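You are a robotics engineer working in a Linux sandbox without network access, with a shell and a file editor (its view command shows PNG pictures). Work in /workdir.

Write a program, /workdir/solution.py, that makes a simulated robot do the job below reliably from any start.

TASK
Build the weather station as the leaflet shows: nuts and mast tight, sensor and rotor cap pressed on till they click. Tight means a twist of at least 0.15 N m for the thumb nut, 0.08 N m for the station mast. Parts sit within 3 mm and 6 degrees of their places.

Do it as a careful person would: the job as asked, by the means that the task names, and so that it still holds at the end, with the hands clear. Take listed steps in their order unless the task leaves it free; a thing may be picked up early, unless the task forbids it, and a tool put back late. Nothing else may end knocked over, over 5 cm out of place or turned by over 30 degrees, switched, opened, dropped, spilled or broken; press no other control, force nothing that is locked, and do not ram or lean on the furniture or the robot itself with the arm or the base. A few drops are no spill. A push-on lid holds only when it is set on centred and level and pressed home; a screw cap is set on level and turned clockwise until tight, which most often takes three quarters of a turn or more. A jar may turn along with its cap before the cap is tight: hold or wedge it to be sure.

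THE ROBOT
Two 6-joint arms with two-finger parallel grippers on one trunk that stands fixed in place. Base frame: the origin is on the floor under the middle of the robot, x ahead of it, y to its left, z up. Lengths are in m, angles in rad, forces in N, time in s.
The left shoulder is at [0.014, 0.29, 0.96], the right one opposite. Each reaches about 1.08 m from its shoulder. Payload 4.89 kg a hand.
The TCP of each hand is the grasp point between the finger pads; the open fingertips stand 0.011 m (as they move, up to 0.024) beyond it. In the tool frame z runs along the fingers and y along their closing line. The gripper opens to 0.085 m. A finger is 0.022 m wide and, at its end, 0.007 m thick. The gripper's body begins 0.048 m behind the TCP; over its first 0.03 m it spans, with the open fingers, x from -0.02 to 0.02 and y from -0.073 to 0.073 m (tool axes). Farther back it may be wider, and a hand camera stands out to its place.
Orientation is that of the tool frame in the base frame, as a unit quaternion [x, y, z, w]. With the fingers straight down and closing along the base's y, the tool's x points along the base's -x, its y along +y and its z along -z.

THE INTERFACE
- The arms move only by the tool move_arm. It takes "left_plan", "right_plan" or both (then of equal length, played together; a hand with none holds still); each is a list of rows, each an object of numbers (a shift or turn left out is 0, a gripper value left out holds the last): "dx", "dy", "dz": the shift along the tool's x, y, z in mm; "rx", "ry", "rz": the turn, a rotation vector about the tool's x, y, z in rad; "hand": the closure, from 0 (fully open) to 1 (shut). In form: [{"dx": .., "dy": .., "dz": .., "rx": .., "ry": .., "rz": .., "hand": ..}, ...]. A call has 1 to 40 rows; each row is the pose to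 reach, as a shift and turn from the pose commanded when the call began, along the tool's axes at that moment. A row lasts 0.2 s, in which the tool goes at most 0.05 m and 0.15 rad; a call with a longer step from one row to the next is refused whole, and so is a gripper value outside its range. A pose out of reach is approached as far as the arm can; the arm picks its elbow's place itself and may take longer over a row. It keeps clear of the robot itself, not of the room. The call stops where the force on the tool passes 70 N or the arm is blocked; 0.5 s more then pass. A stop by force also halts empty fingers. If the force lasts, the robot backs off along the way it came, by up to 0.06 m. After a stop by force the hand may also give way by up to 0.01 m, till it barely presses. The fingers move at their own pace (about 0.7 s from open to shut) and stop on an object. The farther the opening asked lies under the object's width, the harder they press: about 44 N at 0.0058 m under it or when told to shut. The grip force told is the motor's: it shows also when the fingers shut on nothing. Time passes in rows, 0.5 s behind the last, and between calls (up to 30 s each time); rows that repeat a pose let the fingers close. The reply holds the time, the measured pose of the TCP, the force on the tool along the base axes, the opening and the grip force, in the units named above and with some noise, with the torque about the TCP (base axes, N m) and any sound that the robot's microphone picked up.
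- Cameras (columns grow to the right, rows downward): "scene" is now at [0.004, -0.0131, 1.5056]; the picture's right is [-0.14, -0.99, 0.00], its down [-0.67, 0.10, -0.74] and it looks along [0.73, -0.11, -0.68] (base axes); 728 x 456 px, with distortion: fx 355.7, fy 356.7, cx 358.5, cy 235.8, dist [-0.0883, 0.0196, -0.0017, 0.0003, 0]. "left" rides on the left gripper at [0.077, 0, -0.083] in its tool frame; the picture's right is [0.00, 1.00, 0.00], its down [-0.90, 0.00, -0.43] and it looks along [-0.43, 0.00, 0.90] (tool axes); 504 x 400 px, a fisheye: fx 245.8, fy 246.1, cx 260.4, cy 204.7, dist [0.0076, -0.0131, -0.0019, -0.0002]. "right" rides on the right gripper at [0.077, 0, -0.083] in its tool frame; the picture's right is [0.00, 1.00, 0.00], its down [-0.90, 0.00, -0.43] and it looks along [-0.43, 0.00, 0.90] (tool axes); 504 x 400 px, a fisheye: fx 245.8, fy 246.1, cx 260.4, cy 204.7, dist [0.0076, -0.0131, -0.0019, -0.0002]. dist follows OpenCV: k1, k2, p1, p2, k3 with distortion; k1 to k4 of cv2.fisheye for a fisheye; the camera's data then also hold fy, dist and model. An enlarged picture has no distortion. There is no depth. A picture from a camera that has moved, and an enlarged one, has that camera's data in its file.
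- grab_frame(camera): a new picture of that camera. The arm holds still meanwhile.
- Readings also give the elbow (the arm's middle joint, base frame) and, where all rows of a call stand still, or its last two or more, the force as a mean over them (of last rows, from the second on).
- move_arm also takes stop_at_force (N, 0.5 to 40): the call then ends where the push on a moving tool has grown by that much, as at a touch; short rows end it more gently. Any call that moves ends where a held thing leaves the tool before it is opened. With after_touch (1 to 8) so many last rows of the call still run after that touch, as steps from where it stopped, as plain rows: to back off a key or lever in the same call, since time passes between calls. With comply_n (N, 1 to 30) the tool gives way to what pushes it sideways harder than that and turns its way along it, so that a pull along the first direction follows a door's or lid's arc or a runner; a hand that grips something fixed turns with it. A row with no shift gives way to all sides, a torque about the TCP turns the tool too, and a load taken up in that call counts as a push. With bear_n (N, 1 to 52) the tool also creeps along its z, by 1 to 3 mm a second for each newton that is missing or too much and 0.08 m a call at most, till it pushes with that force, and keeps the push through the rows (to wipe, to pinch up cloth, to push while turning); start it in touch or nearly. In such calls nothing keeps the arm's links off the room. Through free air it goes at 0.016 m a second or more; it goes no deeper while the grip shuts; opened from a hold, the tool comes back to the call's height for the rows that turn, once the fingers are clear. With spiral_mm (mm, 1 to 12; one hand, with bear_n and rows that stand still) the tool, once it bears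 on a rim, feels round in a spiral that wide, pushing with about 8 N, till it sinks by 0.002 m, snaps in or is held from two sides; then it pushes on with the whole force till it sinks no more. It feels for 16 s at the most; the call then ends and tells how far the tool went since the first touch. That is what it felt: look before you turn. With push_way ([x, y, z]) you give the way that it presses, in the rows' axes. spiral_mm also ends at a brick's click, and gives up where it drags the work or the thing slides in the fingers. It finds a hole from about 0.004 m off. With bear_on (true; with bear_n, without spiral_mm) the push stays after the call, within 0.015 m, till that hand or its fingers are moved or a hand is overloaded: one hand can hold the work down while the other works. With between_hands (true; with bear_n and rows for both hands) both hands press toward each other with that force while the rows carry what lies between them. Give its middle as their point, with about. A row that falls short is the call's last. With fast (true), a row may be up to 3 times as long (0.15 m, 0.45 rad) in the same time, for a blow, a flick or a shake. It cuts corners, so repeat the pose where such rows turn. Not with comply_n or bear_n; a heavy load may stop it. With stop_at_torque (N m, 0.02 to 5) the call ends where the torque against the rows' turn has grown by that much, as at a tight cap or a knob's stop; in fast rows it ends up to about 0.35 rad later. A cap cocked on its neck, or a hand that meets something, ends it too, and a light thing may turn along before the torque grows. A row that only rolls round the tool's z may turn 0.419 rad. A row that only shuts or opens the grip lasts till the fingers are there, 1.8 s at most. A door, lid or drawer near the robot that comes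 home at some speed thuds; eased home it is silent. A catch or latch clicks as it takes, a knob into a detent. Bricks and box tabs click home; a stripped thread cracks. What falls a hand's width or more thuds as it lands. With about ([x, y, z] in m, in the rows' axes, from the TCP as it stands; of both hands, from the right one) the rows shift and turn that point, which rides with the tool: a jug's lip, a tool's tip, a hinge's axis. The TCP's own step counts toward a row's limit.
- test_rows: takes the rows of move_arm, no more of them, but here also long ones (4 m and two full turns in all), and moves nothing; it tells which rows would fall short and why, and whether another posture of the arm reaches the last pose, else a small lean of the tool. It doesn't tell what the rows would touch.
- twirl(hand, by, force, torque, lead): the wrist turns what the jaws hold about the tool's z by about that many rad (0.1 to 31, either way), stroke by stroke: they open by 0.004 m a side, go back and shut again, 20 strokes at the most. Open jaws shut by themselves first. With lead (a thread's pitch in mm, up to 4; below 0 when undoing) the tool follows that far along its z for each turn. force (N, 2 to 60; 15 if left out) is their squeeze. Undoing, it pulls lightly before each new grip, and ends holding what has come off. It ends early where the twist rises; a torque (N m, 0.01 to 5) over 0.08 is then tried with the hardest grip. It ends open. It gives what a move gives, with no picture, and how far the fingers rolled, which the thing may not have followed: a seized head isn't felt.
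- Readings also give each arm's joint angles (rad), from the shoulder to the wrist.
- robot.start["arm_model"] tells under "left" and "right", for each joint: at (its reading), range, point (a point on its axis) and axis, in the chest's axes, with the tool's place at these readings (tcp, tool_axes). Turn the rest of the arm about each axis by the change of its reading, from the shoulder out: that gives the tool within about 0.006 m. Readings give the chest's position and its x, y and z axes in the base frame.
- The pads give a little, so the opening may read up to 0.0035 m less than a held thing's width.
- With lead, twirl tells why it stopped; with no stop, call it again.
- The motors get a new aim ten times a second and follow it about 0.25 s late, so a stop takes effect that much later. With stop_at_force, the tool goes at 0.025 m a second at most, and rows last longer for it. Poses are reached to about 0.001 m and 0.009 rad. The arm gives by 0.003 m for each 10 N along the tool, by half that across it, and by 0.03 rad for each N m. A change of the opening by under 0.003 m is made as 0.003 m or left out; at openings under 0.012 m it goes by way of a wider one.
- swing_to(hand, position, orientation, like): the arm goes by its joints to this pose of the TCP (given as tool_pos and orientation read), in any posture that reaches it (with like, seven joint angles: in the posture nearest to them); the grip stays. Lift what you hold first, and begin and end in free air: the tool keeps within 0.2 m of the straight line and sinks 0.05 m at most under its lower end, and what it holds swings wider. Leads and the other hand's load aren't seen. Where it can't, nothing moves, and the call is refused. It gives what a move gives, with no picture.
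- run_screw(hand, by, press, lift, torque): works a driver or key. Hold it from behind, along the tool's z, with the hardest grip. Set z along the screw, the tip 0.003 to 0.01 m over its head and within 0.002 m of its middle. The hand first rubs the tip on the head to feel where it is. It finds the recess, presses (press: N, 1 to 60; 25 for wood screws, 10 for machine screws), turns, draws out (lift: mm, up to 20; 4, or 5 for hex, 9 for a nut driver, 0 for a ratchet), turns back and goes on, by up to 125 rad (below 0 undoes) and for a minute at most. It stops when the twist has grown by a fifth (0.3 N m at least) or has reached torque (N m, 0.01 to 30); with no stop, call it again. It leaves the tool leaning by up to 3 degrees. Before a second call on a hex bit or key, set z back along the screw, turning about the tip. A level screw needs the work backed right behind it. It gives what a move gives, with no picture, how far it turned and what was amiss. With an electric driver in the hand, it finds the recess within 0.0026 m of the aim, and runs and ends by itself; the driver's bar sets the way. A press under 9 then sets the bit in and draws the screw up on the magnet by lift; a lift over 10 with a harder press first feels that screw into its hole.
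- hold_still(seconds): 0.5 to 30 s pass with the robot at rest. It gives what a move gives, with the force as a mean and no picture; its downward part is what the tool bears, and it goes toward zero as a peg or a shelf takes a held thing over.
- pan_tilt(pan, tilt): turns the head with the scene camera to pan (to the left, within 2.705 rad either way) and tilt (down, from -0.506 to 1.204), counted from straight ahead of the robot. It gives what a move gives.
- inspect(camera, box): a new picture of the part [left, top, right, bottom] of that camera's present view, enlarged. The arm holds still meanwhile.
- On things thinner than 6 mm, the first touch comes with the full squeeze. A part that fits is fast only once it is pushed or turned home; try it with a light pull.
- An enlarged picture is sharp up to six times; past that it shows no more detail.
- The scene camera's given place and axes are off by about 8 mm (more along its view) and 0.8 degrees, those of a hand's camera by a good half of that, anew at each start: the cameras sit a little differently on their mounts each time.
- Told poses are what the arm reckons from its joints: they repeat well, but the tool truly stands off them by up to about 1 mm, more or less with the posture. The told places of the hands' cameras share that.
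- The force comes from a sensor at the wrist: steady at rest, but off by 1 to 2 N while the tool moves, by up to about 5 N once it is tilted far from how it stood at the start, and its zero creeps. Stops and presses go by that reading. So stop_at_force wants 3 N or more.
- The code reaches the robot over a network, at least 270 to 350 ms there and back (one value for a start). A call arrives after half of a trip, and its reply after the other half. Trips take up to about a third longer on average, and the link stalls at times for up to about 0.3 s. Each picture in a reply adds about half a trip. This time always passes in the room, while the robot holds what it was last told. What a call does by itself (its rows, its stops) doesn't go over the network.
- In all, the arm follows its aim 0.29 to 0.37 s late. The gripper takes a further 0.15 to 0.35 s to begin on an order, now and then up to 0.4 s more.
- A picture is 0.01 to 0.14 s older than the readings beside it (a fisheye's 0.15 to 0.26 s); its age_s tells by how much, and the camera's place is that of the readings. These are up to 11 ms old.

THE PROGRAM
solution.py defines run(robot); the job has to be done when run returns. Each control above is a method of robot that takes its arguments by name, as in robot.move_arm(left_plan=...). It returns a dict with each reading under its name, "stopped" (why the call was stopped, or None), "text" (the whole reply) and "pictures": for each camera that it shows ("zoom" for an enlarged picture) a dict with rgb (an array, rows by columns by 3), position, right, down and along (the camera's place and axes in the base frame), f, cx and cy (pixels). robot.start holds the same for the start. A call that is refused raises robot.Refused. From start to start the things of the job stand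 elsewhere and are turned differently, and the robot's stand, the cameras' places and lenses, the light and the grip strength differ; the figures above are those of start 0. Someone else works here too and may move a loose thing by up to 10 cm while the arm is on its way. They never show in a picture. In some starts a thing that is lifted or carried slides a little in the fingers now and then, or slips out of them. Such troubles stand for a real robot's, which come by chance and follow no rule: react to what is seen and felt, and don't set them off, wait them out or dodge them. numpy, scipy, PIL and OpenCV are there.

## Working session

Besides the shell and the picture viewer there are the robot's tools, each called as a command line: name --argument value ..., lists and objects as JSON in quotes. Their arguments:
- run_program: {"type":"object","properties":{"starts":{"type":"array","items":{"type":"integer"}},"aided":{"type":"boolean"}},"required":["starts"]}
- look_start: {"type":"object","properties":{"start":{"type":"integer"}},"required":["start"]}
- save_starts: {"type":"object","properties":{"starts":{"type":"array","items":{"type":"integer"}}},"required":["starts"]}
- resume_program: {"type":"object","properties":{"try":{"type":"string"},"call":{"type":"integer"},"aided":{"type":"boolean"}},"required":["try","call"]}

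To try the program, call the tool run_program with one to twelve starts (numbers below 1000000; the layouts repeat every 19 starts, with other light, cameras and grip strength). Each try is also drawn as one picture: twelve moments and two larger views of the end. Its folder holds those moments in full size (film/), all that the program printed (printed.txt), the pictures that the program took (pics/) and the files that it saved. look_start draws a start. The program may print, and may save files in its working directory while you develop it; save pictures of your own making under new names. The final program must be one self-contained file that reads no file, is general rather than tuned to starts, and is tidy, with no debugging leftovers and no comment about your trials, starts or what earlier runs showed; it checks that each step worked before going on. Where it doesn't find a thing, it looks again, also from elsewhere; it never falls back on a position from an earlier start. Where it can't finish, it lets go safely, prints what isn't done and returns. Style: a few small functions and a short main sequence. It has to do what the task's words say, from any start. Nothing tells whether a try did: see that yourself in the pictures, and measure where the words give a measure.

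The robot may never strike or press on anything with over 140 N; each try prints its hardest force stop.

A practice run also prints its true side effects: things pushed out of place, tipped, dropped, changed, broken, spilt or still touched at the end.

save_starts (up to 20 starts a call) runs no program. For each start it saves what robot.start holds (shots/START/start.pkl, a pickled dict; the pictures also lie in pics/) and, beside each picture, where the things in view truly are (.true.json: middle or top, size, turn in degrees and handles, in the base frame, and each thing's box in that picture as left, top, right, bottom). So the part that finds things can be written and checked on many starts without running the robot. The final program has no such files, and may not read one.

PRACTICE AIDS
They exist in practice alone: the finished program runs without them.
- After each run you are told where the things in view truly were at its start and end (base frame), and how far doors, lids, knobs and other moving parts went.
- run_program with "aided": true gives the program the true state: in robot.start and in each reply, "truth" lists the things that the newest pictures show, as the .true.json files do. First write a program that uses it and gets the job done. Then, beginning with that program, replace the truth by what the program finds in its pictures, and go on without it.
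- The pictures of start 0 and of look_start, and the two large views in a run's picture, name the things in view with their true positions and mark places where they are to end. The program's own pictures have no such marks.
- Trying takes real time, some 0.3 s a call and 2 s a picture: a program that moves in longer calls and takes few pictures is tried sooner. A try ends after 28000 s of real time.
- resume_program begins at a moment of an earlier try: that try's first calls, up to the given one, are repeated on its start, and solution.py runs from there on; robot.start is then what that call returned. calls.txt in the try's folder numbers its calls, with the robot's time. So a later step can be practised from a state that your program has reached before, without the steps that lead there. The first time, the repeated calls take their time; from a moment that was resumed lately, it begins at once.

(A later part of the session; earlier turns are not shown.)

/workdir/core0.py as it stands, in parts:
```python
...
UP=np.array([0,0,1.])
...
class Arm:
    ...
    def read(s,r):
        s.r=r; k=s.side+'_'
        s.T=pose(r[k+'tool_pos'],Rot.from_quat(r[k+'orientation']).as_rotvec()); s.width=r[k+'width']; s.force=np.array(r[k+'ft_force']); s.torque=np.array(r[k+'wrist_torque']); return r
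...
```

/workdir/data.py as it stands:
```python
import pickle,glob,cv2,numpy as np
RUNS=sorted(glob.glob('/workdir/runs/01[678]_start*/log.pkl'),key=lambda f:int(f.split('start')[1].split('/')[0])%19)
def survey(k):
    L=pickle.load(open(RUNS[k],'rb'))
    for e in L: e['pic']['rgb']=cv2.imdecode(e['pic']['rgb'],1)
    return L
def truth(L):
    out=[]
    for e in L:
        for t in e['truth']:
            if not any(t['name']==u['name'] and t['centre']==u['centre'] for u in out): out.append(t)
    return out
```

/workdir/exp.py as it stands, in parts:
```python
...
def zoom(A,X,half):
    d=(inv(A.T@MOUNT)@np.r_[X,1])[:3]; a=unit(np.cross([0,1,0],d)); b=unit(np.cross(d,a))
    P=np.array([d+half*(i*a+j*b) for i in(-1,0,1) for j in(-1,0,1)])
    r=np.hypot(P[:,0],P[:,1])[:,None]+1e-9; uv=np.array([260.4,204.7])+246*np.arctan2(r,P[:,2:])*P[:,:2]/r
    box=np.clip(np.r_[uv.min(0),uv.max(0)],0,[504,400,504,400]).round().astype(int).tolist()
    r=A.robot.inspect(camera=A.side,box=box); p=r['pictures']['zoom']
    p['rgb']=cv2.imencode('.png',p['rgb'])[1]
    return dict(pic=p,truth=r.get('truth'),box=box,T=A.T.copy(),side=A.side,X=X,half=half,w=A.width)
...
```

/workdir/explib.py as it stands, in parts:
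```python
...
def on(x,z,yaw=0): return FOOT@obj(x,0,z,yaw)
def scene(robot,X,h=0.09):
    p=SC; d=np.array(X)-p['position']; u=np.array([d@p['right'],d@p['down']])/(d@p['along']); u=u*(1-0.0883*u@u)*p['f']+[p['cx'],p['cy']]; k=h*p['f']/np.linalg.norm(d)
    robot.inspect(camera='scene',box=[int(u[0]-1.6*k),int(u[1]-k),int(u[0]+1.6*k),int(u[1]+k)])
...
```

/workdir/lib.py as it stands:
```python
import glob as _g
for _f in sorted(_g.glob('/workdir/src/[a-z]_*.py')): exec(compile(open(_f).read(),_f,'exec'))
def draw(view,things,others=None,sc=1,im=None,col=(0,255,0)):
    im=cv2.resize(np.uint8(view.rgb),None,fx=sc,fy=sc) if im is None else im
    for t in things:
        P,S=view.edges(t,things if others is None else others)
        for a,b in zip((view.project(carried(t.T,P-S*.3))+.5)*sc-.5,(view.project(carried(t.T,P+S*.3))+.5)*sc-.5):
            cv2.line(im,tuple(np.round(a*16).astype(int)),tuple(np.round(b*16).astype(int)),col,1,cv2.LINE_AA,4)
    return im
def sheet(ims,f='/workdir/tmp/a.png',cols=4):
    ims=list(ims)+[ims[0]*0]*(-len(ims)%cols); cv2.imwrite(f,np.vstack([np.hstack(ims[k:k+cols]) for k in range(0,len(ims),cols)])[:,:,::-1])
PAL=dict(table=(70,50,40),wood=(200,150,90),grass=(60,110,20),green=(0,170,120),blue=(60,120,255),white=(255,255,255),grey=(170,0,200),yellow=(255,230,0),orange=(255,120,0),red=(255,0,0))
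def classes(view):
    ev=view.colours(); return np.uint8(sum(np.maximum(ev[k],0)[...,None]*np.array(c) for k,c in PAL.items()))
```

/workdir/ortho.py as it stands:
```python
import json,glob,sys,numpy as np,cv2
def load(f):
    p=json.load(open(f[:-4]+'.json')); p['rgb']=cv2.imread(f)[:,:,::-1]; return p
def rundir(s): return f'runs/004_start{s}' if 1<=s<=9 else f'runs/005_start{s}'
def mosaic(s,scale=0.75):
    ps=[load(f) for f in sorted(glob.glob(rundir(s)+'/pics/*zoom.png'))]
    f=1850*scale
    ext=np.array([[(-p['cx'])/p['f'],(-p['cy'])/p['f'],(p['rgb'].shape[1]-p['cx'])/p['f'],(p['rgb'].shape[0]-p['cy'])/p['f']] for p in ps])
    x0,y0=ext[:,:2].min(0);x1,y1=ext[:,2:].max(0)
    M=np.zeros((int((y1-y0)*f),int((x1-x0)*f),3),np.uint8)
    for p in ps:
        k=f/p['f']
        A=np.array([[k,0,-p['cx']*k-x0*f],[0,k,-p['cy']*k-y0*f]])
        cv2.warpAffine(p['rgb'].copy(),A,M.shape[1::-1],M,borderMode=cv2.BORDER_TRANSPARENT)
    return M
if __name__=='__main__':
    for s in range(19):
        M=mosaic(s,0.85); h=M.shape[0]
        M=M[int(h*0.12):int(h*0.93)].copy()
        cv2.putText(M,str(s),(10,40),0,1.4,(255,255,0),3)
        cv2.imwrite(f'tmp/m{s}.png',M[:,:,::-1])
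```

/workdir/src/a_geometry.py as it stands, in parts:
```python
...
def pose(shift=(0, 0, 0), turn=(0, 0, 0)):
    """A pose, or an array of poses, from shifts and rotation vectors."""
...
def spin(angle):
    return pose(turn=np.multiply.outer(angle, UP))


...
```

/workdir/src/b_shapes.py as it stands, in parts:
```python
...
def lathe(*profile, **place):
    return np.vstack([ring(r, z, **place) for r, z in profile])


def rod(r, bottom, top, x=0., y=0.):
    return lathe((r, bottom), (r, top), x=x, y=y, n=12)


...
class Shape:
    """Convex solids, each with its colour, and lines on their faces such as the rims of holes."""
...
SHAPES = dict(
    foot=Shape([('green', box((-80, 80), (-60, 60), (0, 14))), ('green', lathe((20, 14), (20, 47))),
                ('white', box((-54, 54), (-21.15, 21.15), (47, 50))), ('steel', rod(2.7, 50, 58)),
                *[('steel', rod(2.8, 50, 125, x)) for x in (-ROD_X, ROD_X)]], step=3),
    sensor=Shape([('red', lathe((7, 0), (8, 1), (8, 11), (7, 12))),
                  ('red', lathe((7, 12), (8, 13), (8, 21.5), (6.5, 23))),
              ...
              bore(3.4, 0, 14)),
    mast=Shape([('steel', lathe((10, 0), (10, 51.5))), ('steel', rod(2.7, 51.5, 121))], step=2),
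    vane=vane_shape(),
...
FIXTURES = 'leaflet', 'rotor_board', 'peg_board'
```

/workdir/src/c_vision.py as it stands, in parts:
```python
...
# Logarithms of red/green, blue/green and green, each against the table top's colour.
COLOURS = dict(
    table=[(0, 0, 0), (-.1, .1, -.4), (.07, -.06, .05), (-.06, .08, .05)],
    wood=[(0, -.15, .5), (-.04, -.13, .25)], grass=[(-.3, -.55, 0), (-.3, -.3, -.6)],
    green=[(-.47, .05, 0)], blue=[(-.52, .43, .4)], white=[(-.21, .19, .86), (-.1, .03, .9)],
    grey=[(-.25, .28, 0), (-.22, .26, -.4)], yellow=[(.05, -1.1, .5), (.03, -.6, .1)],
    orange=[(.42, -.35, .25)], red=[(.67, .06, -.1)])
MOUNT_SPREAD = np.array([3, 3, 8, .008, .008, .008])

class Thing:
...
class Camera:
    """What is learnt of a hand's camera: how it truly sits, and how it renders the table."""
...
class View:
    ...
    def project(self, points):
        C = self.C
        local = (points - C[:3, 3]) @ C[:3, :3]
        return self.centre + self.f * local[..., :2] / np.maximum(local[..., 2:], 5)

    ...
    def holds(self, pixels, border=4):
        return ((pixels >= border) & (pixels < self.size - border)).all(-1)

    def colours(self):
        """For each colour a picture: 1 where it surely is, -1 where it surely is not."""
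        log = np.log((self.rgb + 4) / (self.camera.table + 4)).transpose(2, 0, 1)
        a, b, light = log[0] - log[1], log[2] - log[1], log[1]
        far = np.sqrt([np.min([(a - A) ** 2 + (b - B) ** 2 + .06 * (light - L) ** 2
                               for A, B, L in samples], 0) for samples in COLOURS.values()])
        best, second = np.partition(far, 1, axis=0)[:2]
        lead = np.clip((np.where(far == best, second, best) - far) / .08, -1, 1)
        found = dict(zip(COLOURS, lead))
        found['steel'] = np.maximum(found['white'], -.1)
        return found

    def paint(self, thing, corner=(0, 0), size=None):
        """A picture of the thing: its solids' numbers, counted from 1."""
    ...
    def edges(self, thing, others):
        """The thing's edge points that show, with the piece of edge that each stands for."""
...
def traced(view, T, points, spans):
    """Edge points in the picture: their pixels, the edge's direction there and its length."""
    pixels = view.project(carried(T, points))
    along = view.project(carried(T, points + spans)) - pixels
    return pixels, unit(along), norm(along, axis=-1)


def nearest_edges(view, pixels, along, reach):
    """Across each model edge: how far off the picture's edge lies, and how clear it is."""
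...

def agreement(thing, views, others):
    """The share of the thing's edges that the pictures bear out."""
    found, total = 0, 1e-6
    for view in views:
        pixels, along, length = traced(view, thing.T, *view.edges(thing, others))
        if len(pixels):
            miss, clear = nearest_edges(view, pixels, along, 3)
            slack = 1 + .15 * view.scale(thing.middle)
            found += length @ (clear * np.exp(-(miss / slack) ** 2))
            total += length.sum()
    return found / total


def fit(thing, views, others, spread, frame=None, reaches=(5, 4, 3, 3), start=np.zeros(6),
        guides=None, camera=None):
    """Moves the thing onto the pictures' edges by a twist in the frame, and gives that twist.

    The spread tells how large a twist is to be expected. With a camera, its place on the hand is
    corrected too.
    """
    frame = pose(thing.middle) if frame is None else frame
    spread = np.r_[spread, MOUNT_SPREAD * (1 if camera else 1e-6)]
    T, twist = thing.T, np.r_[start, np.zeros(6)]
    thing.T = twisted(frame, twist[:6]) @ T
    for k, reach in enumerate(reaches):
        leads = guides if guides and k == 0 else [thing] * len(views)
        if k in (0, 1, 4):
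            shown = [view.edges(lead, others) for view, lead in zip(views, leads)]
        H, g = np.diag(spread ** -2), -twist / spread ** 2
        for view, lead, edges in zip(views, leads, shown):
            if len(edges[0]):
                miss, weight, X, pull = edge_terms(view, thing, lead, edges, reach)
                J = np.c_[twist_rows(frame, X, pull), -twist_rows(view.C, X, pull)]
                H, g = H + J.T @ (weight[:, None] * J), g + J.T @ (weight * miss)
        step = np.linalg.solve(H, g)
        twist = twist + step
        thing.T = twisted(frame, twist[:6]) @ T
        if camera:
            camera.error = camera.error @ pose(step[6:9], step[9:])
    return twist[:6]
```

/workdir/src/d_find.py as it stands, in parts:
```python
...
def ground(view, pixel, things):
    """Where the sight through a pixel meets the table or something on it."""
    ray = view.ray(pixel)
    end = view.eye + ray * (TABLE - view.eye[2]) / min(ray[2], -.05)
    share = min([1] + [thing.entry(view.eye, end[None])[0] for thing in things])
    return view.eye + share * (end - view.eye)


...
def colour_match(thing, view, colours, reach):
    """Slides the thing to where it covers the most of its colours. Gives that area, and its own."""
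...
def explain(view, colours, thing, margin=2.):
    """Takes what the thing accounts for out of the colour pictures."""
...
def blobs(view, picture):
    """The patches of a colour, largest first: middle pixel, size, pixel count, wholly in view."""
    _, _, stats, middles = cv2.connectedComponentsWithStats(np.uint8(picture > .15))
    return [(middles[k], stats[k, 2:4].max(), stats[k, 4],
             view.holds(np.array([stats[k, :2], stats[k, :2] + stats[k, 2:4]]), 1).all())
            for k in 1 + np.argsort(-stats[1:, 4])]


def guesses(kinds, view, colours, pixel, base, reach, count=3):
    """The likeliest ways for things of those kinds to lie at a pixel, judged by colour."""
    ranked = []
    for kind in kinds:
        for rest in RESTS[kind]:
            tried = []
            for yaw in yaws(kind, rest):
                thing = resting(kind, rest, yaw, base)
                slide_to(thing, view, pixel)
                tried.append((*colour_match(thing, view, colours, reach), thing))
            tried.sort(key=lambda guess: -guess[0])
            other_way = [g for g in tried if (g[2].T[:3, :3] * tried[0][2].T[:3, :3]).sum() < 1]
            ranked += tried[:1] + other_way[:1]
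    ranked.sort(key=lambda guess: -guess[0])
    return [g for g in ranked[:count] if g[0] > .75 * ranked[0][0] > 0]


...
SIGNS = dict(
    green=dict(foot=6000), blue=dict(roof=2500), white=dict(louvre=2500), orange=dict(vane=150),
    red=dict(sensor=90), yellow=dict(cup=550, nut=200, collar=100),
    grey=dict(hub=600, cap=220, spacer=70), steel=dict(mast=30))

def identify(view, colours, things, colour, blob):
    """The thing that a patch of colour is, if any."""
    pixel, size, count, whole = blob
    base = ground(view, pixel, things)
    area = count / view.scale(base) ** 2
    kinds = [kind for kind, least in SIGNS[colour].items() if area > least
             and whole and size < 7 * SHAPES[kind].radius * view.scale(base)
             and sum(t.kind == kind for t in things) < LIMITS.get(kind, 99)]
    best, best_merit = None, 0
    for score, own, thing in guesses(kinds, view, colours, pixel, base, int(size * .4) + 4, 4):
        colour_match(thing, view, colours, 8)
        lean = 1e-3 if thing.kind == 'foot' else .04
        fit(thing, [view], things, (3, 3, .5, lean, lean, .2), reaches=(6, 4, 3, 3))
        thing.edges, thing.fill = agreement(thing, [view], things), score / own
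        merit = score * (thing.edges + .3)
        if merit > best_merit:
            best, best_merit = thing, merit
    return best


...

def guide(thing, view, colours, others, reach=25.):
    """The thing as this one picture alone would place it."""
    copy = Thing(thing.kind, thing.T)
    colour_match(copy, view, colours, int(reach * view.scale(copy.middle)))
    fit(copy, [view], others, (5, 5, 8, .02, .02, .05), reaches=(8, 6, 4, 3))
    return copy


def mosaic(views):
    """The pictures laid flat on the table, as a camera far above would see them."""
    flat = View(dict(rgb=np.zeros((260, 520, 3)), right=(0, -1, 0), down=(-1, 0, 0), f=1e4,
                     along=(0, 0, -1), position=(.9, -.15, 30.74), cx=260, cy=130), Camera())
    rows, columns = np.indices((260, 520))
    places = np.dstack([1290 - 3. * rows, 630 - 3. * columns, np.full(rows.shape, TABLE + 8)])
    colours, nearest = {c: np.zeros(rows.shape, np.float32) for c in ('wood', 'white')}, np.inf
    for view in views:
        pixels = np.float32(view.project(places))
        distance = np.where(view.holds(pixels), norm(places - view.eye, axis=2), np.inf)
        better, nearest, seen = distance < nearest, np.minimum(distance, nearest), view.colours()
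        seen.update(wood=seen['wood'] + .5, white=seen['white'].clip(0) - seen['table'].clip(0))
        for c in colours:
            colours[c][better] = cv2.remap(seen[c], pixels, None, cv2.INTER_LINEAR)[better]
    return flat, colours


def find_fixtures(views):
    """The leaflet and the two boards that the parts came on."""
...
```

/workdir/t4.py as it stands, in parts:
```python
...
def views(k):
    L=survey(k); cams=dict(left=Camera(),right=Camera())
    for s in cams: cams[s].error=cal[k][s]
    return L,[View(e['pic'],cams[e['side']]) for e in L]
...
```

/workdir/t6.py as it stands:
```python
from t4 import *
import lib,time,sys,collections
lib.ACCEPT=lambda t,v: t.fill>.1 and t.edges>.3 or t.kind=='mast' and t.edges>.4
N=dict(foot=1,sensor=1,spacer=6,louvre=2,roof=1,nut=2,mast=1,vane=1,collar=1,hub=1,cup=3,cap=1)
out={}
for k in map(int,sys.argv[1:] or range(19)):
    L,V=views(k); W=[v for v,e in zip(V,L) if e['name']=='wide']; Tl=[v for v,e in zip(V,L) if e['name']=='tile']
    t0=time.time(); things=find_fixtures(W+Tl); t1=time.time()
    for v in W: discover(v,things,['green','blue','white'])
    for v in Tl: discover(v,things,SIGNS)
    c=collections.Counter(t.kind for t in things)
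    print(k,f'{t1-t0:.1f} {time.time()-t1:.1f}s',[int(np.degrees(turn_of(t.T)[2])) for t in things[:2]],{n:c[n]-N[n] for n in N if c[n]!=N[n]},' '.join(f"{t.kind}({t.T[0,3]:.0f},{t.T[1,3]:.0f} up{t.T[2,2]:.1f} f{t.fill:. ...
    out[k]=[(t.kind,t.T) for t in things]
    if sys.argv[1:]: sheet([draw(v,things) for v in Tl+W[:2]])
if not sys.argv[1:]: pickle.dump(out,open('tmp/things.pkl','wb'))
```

View /workdir/tmp/a.png

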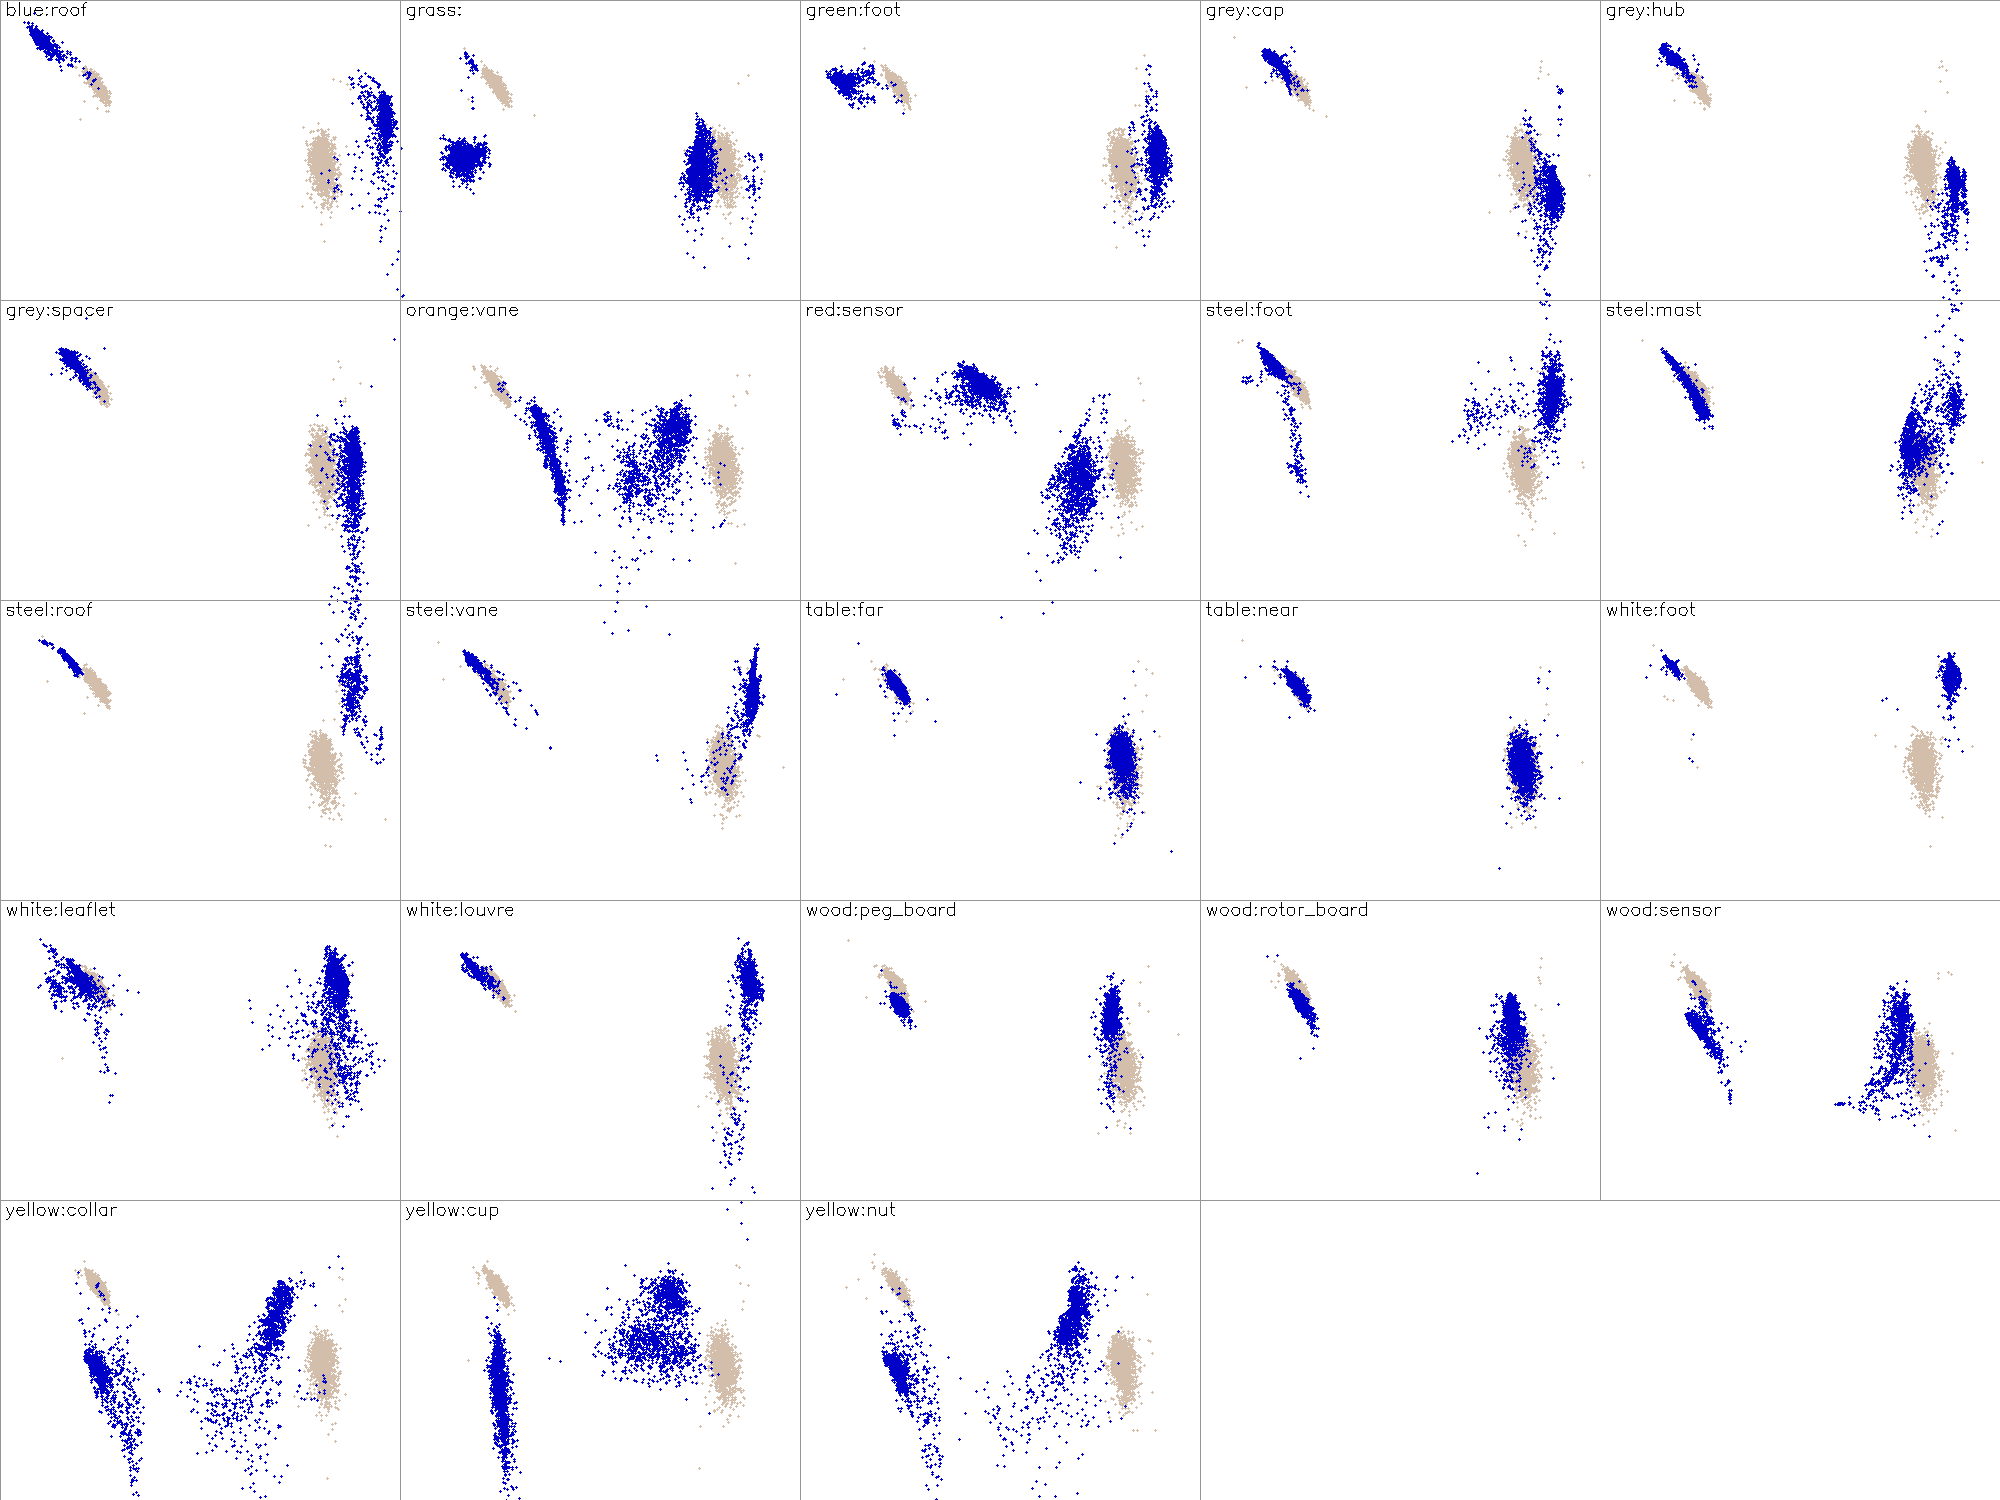

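```bash
cd /workdir && cat > t8.py <<'EOF'
import pickle,numpy as np
from scipy.optimize import minimize
S=pickle.load(open('tmp/pix.pkl','rb')); rng=np.random.default_rng(0)
P0=dict(table=[(0,.02,-.05),(-.06,.08,-.4),(.04,-.04,-.1)],wood=[(0,-.13,.4),(0,-.2,0)],grass=[(-.3,-.55,-.2)],green=[(-.47,.07,0),(-.33,.03,-.3)],blue=[(-.5,.42,.35)],white=[(-.21,.19,.8),(-.1,.05,.85)],grey=[(-.23,.25,-.1),(-.2,.22,-.6),(-.15,.15,-1.2)],yellow=[(0,-.7,.3),(.1,-1.1,-.3)],orange=[(.38,-.35,.1),(.48,-.75,-.5)],red=[(.64,.06,-.3)])
names=list(P0); cls=np.array([i for i,n in enumerate(names) for _ in P0[n]]); X=[];Y=[];Wt=[]
for n,v in S.items():
    c=n.split(':')[0]
    if c=='steel' or n=='wood:sensor': continue
    if c=='white': v=v[v[:,2]>.2]
    if c in('blue',): v=v[v[:,2]>-.5]
    m=6000 if c=='table' else 2000; X.append(v[rng.integers(len(v),size=m)]); Y+=[names.index(c)]*m; Wt+=[.3 if 'leaflet' in n else 1]*m
X=np.vstack(X);Y=np.array(Y);Wt=np.array(Wt); p0=np.vstack(list(P0.values()))
def lead(p,wl):
    d=np.sqrt((((X[:,None]-p)**2)*[1,1,wl]).sum(2)); own=np.where(cls==Y[:,None],d,9).min(1); oth=np.where(cls!=Y[:,None],d,9).min(1); return oth-own
for wl in(.03,.06,.1):
    f=lambda x:(Wt*(1-np.tanh(lead(x.reshape(-1,3),wl)/.05))).mean()+.03*(((x.reshape(-1,3)-p0)**2)*[1,1,wl]).sum()
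    r=minimize(f,p0.ravel(),method='L-BFGS-B',options=dict(maxiter=25,eps=1e-4)); p=r.x.reshape(-1,3).round(2); l=lead(p,wl)
    print(wl,f(p0.ravel()),r.fun,{n:round((l[Y==i]>0).mean(),3) for i,n in enumerate(names)}); print({n:[tuple(map(float,q)) for q in p[cls==i]] for i,n in enumerate(names)})
EOF
time python t8.py | sed 's/np.float64//g'
```

```text
0.03 0.11250588328335884 0.09445461669052539 {'table': (0.979), 'wood': (0.916), 'grass': (0.95), 'green': (0.972), 'blue': (0.956), 'white': (0.966), 'grey': (0.949), 'yellow': (0.97), 'orange': (0.976), 'red': (0.942)}
{'table': [(0.03, 0.06, -0.16), (-0.01, 0.1, -0.26), (0.05, 0.01, -0.34)], 'wood': [(-0.04, -0.15, 0.61), (-0.06, -0.21, -0.0)], 'grass': [(-0.27, -0.51, -0.3)], 'green': [(-0.44, 0.09, -0.0), (-0.3, 0.03, -0.29)], 'blue': [(-0.47, 0.37, 0.4)], 'white': [(-0.23, 0.18, 1.01), (-0.17, 0.06, 0.95)], 'grey': [(-0.22, 0.27, -0.35), (-0.22, 0.21, -0.54), (-0.16, 0.17, -1.23)], 'yellow': [(0.02, -0.56, 0.34), (0.14, -1.01, -0.34)], 'orange': [(0.39, -0.31, 0.16), (0.59, -0.76, -0.46)], 'red': [(0.57, -0.0, -0.3)]}
0.06 0.10300701099233753 0.08922206107308472 {'table': (0.978), 'wood': (0.92), 'grass': (0.952), 'green': (0.972), 'blue': (0.955), 'white': (0.968), 'grey': (0.951), 'yellow': (0.97), 'orange': (0.974), 'red': (0.941)}
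{'table': [(0.03, 0.05, -0.11), (-0.01, 0.1, -0.26), (0.05, 0.01, -0.19)], 'wood': [(-0.03, -0.15, 0.48), (-0.05, -0.21, -0.03)], 'grass': [(-0.27, -0.5, -0.23)], 'green': [(-0.42, 0.08, 0.03), (-0.31, 0.02, -0.35)], 'blue': [(-0.47, 0.38, 0.34)], 'white': [(-0.21, 0.17, 0.81), (-0.14, 0.06, 0.87)], 'grey': [(-0.22, 0.24, -0.25), (-0.2, 0.23, -0.64), (-0.14, 0.18, -1.22)], 'yellow': [(0.03, -0.55, 0.24), (0.15, -1.0, -0.4)], 'orange': [(0.38, -0.32, 0.19), (0.6, -0.78, -0.41)], 'red': [(0.58, 0.01, -0.29)]}
0.1 0.10148441809292039 0.08739459345132196 {'table': (0.976), 'wood': (0.923), 'grass': (0.954), 'green': (0.971), 'blue': (0.956), 'white': (0.968), 'grey': (0.952), 'yellow': (0.968), 'orange': (0.974), 'red': (0.942)}
{'table': [(0.04, 0.05, -0.06), (-0.01, 0.1, -0.26), (0.05, 0.02, -0.14)], 'wood': [(-0.04, -0.15, 0.41), (-0.06, -0.22, -0.05)], 'grass': [(-0.27, -0.5, -0.16)], 'green': [(-0.43, 0.08, 0.04), (-0.32, 0.02, -0.38)], 'blue': [(-0.47, 0.38, 0.27)], 'white': [(-0.19, 0.16, 0.76), (-0.13, 0.07, 0.79)], 'grey': [(-0.22, 0.24, -0.22), (-0.2, 0.24, -0.63), (-0.16, 0.18, -1.2)], 'yellow': [(0.04, -0.57, 0.17), (0.15, -0.99, -0.46)], 'orange': [(0.37, -0.33, 0.19), (0.58, -0.77, -0.36)], 'red': [(0.59, 0.02, -0.27)]}
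real	4m7.944s
user	3m49.958s
sys	0m24.479s
```

```bash
cd /workdir && python - <<'EOF'
s=open('src/c_vision.py').read()
a=s.index("COLOURS = dict("); b=s.index("MOUNT_SPREAD")
s=s[:a]+'''COLOURS = dict(
    table=[(.03, .04, -.1), (-.01, .1, -.26)], wood=[(-.03, -.15, .48), (-.05, -.21, -.03)],
    grass=[(-.27, -.5, -.23)], green=[(-.42, .08, .03), (-.31, .02, -.35)], blue=[(-.47, .38, .34)],
    white=[(-.21, .17, .81), (-.14, .06, .87)], red=[(.58, .01, -.29)],
    grey=[(-.22, .24, -.15), (-.2, .23, -.64), (-.14, .18, -1.22)],
    yellow=[(.03, -.55, .24), (.15, -1, -.4)], orange=[(.38, -.32, .19), (.6, -.78, -.41)])
'''+s[b:]
s=s.replace("- far) / .08","- far) / .07")
a=s.index("def agreement"); b=s.index("def fit(")
s=s[:a]+'''def agreement(thing, views, others):
    """The share of the thing's edges that the pictures bear out, and those edges' length."""
    found, total = 0, 1e-6
    for view in views:
        pixels, along, length = traced(view, thing.T, *view.edges(thing, others))
        if len(pixels):
            miss, clear = nearest_edges(view, pixels, along, 3)
            scale = view.scale(thing.middle)
            found += length @ (clear * np.exp(-(miss / (1 + .15 * scale)) ** 2)) / scale
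            total += length.sum() / scale
    return found / total, total / len(views)


def merit(thing, views, others):
    """How much speaks for the thing being there, in mm of edge."""
    share, length = agreement(thing, views, others)
    return (share - .35) * length


'''+s[b:]
open('src/c_vision.py','w').write(s)
s=open('src/b_shapes.py').read()
s=s.replace("""    mast=Shape([('steel', lathe((10, 0), (10, 51.5))), ('steel', rod(2.7, 51.5, 121))], step=2),""",
"""    mast=Shape([('steel', lathe((10, 0), (10, 50.5))), ('white', lathe((10, 50.5), (9, 51.5))),
                ('steel', rod(2.8, 51.5, 120)), ('white', rod(2.5, 120, 121))], step=2),""")
open('src/b_shapes.py','w').write(s)
s=open('src/d_find.py').read()
a=s.index("def identify"); b=s.index("def guide(")
s=s[:a]+'''def identify(view, colours, scene, colour, blob):
    """The thing that a patch of colour is, if any."""
    pixel, size, count, whole = blob
    base = ground(view, pixel, scene.things)
    scale = view.scale(base)
    kinds = [kind for kind, least in SIGNS[colour].items()
             if count > least * scale ** 2 and size < 7 * SHAPES[kind].radius * scale]
    if not (whole and kinds and scene.inland(base) > 0):
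        return None
    ranked = []
    for score, own, thing in guesses(kinds, view, colours, pixel, base, int(size * .4) + 6):
        colour_match(thing, view, colours, 8)
        lean = 1e-3 if thing.kind == 'foot' else .04
        fit(thing, [view], scene.things, (3, 3, .5, lean, lean, .2), reaches=(6, 4, 3, 3))
        thing.edges, thing.fill = agreement(thing, [view], scene.things)[0], score / own
        thing.credit = thing.edges + .5 * thing.fill
        ranked.append((merit(thing, [view], scene.things) + 4 * np.sqrt(score)
                       + 12 * (thing.T[2, 2] > .9), thing))
    best = max(ranked, key=lambda pair: pair[0], default=(0, None))[1]
    return best if best and best.credit > .6 else None


def discover(view, scene, signs=SIGNS):
    """Adds the things that show in the picture and are not yet known."""
    colours = view.colours()
    for thing in scene.things + view.fingers:
        explain(view, colours, thing)
    for colour in signs:
        tried = []
        while new := [blob for blob in blobs(view, colours[colour]) if blob[1:3] not in tried]:
            tried.append(new[0][1:3])
            if thing := identify(view, colours, scene, colour, new[0]):
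                scene.things.append(thing)
                explain(view, colours, thing)


'''+s[b:]
s=s.replace("for k in 1 + np.argsort(-stats[1:, 4])]","for k in 1 + np.argsort(-stats[1:, 4]) if stats[k, 4] > 25]").replace("count=3):","count=4):")
a=s.index("def mosaic")
s=s[:a]+'''class Scene:
    """The table top and the things on it, from pictures of all of it."""

    def __init__(self, views):
        self.plan = View(dict(rgb=np.zeros((260, 560, 3)), right=(0, -1, 0), down=(-1, 0, 0), f=1e4,
                              along=(0, 0, -1), position=(.9, -.15, 30.74), cx=280, cy=130), Camera())
        colours = self.flattened(views)
        top = cv2.morphologyEx(np.uint8(colours['grass'] < 0), cv2.MORPH_OPEN, np.ones((25, 25)))
        top = cv2.morphologyEx(top, cv2.MORPH_CLOSE, np.ones((15, 15)))
        self.depths = 3 * cv2.distanceTransform(np.pad(top[1:-1, 1:-1], 1), cv2.DIST_L2, 3)
        self.things = []
        for kind in FIXTURES:
            self.things.append(self.fixture(kind, colours, views))
            colours['wood'][self.plan.paint(self.things[-1]) > 0] = -1

    def flattened(self, views):
        """Colour pictures of the table as from far above, 3 mm to the pixel."""
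        rows, columns = np.indices((260, 560))
        places = np.dstack([1290 - 3. * rows, 690 - 3. * columns, np.full(rows.shape, TABLE + 4)])
        colours = {c: np.full(rows.shape, unseen, np.float32)
                   for c, unseen in dict(wood=-.5, white=0, grass=1).items()}
        nearest = np.inf
        for view in views:
            pixels, seen = np.float32(view.project(places)), view.colours()
            seen.update(wood=seen['wood'] + .5, white=seen['white'].clip(0) - seen['table'].clip(0))
            distance = np.where(view.holds(pixels), norm(places - view.eye, axis=2), np.inf)
            better, nearest = distance < nearest, np.minimum(distance, nearest)
            for c in colours:
                colours[c][better] = cv2.remap(seen[c], pixels, None, cv2.INTER_LINEAR)[better]
        return colours

    def fixture(self, kind, colours, views):
        """The leaflet, which faces the robot, or one of the boards that the parts came on."""
        rough = guesses([kind], self.plan, colours, self.plan.centre, TABLE * UP, 230)[0][2].T
        options = [Thing(kind, T) for T in rough @ spin(np.array([0, pi]))
                   if kind != 'leaflet' or T[0, 0] >= 0]
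        for thing in options:
            fit(thing, views, self.things, (9, 9, .1, 1e-4, 1e-4, .1), reaches=(16, 12, 8, 6, 4, 3))
        return max(options, key=lambda thing: merit(thing, views, self.things))

    def inland(self, places):
        """How far places lie inside the table's edge."""
        pixels = np.int32(self.plan.project(places).clip(0, self.plan.size - 1))
        return self.depths[pixels[..., 1], pixels[..., 0]]
'''
open('src/d_find.py','w').write(s)
s=open('t6.py').read()
s=s.replace("things=find_fixtures(W+Tl)","sc=Scene(W+Tl); things=sc.things").replace("discover(v,things,","discover(v,sc,").replace("if t.fill<.35 and t.kind!='mast' or t.edges<.55 or","if t.credit<.75 or")
open('t6.py','w').write(s)
EOF
python t6.py
```

```text
0 2.3 3.0s [-10, 0] {'spacer': 2, 'mast': -1} spacer(710,-104 up-0.0 f0.54 e0.52) spacer(775,74 up-0.0 f0.62 e0.51)
1 2.4 3.0s [1, 11] {'mast': -1} cap(805,-610 up-1.0 f0.90 e0.52) spacer(1034,89 up-0.0 f0.32 e0.52)
2 1.5 2.8s [0, 1] {'spacer': 2, 'mast': -1} spacer(904,283 up1.0 f0.59 e0.45) spacer(743,5 up0.0 f1.00 e0.42) spacer(873,131 up0.0 f0.78 e0.54)
3 1.5 3.0s [-2, -2] {'spacer': 2, 'mast': -1} cap(934,-308 up-1.0 f0.96 e0.62) hub(653,-293 up-1.0 f0.96 e0.74) spacer(853,-550 up-0.0 f0.10 e0.67) spacer(855,-550 up-0.0 f0.01 e0.64) spacer(696,40 up0.1 f0.75 e0.44)
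4 2.2 3.7s [-7, 0] {'mast': -1} louvre(746,-18 up-1.0 f0.72 e0.91) hub(777,-618 up-1.0 f0.98 e0.75) spacer(749,-22 up0.0 f0.49 e0.48)
5 2.5 4.4s [-7, 0] {'spacer': 2, 'mast': -1} cap(925,-573 up-1.0 f0.96 e0.62) spacer(872,-594 up-0.0 f0.38 e0.50)
6 1.8 3.3s [-3, 1] {'mast': -1, 'cap': 1} cap(704,29 up0.0 f0.56 e0.38) spacer(779,36 up-0.0 f0.99 e0.54)
7 1.5 4.3s [0, 2] {'spacer': 4, 'mast': 2, 'cap': 1} cap(779,-64 up0.0 f0.77 e0.54) spacer(828,-176 up0.0 f0.15 e0.54) spacer(1047,-534 up1.0 f0.49 e0.38) spacer(1064,-471 up0.0 f0.25 e0.63) mast(1058,-376 up0.0 f0.86 e0.54) mast(1017,-509 up0.0 f0.53 e0.41) mast(1057,-365 up0.0 f0.56 e0.42)
8 1.6 3.5s [3, -1] {'spacer': 2, 'mast': -1} vane(983,-240 up0.0 f0.62 e0.64) spacer(685,-241 up-0.0 f0.76 e0.45) cap(703,-667 up-1.0 f0.94 e0.69) spacer(676,-12 up-0.0 f0.69 e0.48)
9 2.1 3.7s [8, 0] {'spacer': 2, 'mast': -1} vane(927,-326 up-0.0 f0.27 e0.53) spacer(693,45 up0.0 f0.99 e0.51)
10 1.6 2.7s [3, 0] {'mast': -1} vane(978,-256 up0.0 f0.47 e0.57)
11 1.6 2.8s [0, 0] {'mast': -1, 'cap': 1} cap(702,-412 up-1.0 f0.99 e0.71) hub(904,-499 up-1.0 f0.91 e0.66) cap(730,1 up-0.0 f0.43 e0.45)
12 1.6 2.7s [11, 3] {'spacer': 2, 'mast': -1} louvre(780,5 up-1.0 f0.77 e0.84) hub(902,-312 up-1.0 f0.93 e0.73) spacer(690,37 up-0.0 f0.54 e0.46) spacer(770,11 up-0.0 f0.79 e0.54)
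13 1.6 2.8s [0, 16] {'spacer': 2, 'louvre': 1, 'mast': -1} louvre(964,-195 up1.0 f0.67 e0.34) louvre(758,-230 up-1.0 f0.79 e0.86) louvre(775,-8 up-1.0 f0.74 e0.87) spacer(751,-229 up-0.0 f0.71 e0.46) cap(956,-375 up-0.0 f0.68 e0.36) spacer(778,-10 up-0.0 f1.00 e0.53)
14 1.5 3.1s [7, 9] {'spacer': 1, 'mast': -1} cap(663,-465 up-1.0 f0.75 e0.70) spacer(680,33 up-0.0 f0.67 e0.55)
15 1.4 2.6s [8, 0] {'spacer': -1, 'mast': -1} louvre(656,60 up-1.0 f0.72 e0.88) hub(666,-464 up-1.0 f0.98 e0.83)
16 1.5 2.7s [6, 2] {'spacer': 1, 'mast': -1, 'cap': 1} spacer(870,-82 up-0.0 f0.95 e0.43) spacer(735,-88 up0.0 f0.99 e0.43) cap(839,11 up-0.0 f0.36 e0.47) spacer(943,7 up-0.0 f0.88 e0.66)
17 1.6 2.6s [2, 0] {'spacer': 1, 'mast': -1} spacer(692,-162 up0.1 f0.75 e0.47) cap(653,-474 up-1.0 f0.91 e0.72) spacer(837,76 up0.0 f0.96 e0.68)
18 1.6 2.9s [-2, 0] {'spacer': 2, 'mast': -1} louvre(723,-216 up-1.0 f0.81 e0.88) spacer(726,-222 up0.0 f1.00 e0.48) vane(890,-539 up1.0 f0.55 e0.39) spacer(649,269 up-0.0 f0.58 e0.44)
```

```bash
cd /workdir && cat > t9.py <<'EOF'
from t4 import *
G=pickle.load(open('tmp/good.pkl','rb')); ims=[]
for k in range(0,19):
    L,V=views(k); t=[Thing(n,T) for n,T in G[k] if n=='mast'][0]
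    v=min([v for v,e in zip(V,L) if e['name']=='tile'],key=lambda v:abs(v.project(t.middle)-252).max()); c=np.int32(v.project(t.middle)).clip(60,444)
    cl=classes(v)
    ims.append(np.vstack([cv2.resize(np.uint8(i[c[1]-60:c[1]+60,c[0]-60:c[0]+60]),None,fx=1.65,fy=1.65) for i in(v.rgb,cl)]))
sheet(ims,cols=10)
EOF
python t9.py
```

```text
(no output)
```

View /workdir/tmp/a.png

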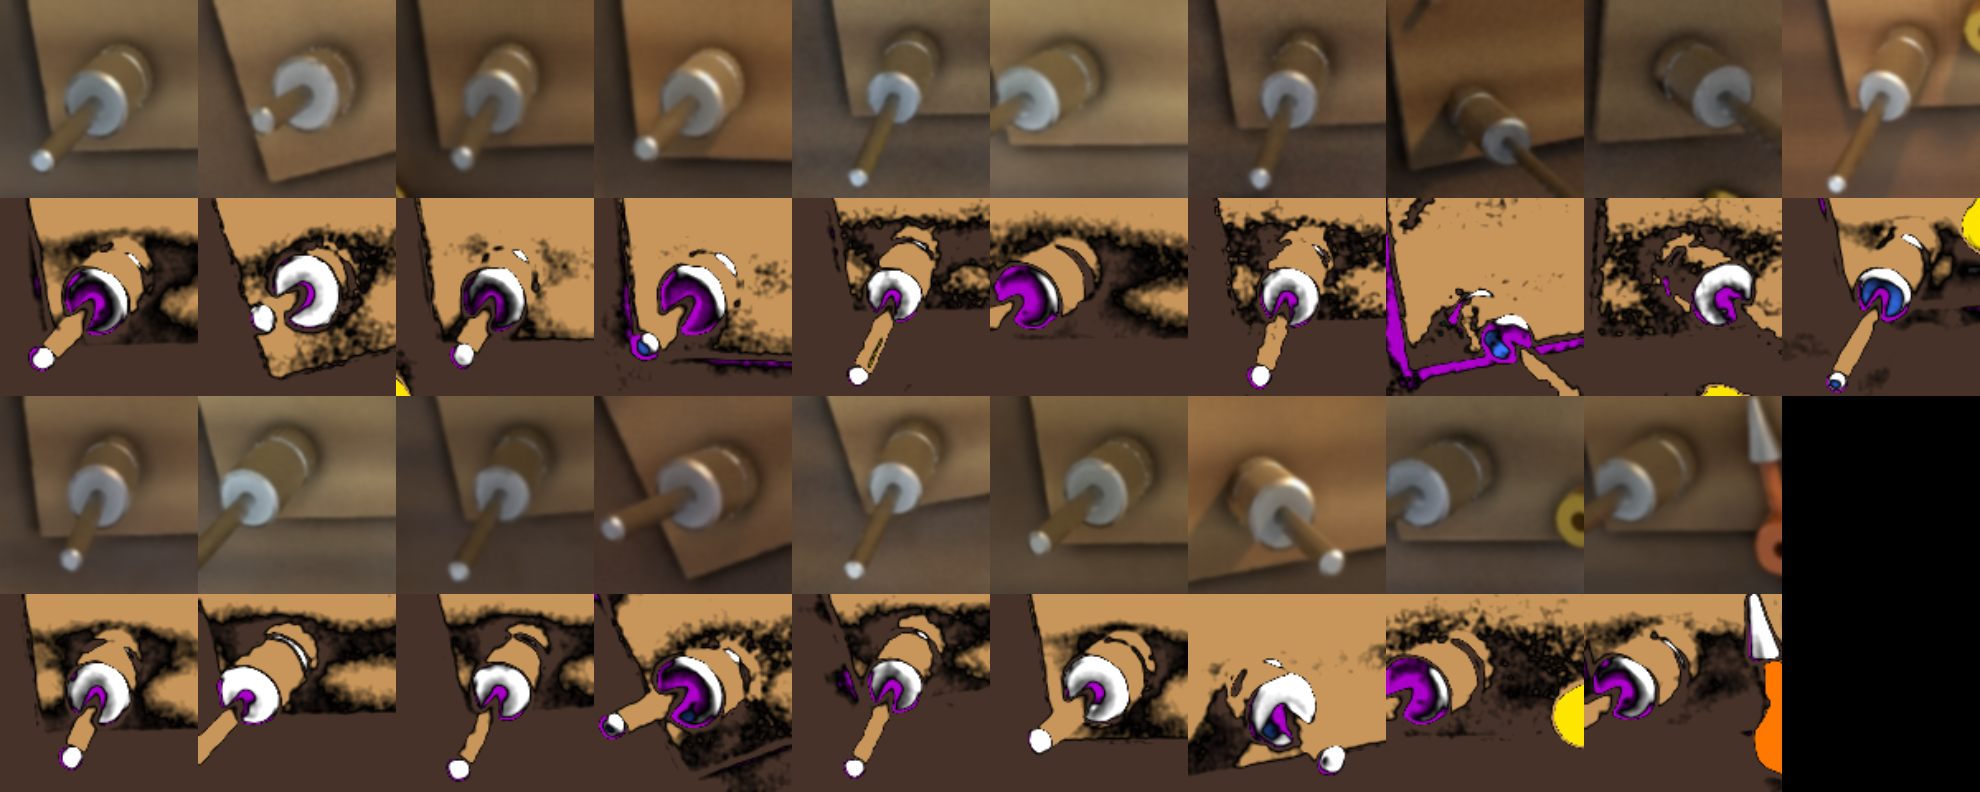

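```bash
cd /workdir && cat > t10.py <<'EOF'
from lib import *
import json,glob
from ortho import load
log=json.load(open('runs/006_start0/log.json')); Z=sorted(glob.glob('runs/006_start0/pics/*zoom.png'))
pics={}
for l,f in zip(log,Z): pics.setdefault(l['name'],[]).append(load(f))
print({k:len(v) for k,v in pics.items()})
cam=Camera(); E=np.load('tmp/E0.npy'); E[:3,3]*=1000; cam.error=E
V=[View(p,cam) for p in pics['mast']]; t=Thing('mast',pose((859.5,-530,748))); fit(t,V,[],(3,3,.3,.01,.01,.1),reaches=(12,8,6,4,3,3)); print(t.T.round(2),agreement(t,V,[]))
ims=[cv2.resize(p['rgb'],None,fx=1.3,fy=1.3) for p in pics['mast']]+[draw(v,[t],sc=1.3) for v in V]
sheet(ims,cols=3)
EOF
python t10.py; ls runs/01[2-5]_start19/pics | grep -c png
```

```text
{'foot': 4, 'roof': 3, 'louvre': 3, 'spacer': 2, 'cup': 5, 'collar': 2, 'hub': 2, 'mast': 3, 'cap': 2, 'vane': 2, 'nut': 2, 'sensor': 3}
[[ 1.0000e+00 -1.0000e-02 -1.0000e-02  8.6025e+02]
 [ 1.0000e-02  1.0000e+00  0.0000e+00 -5.3054e+02]
 [ 1.0000e-02 -0.0000e+00  1.0000e+00  7.4827e+02]
 [ 0.0000e+00  0.0000e+00  0.0000e+00  1.0000e+00]] (np.float64(0.5637974512356473), np.float64(375.651452452528))
50
```

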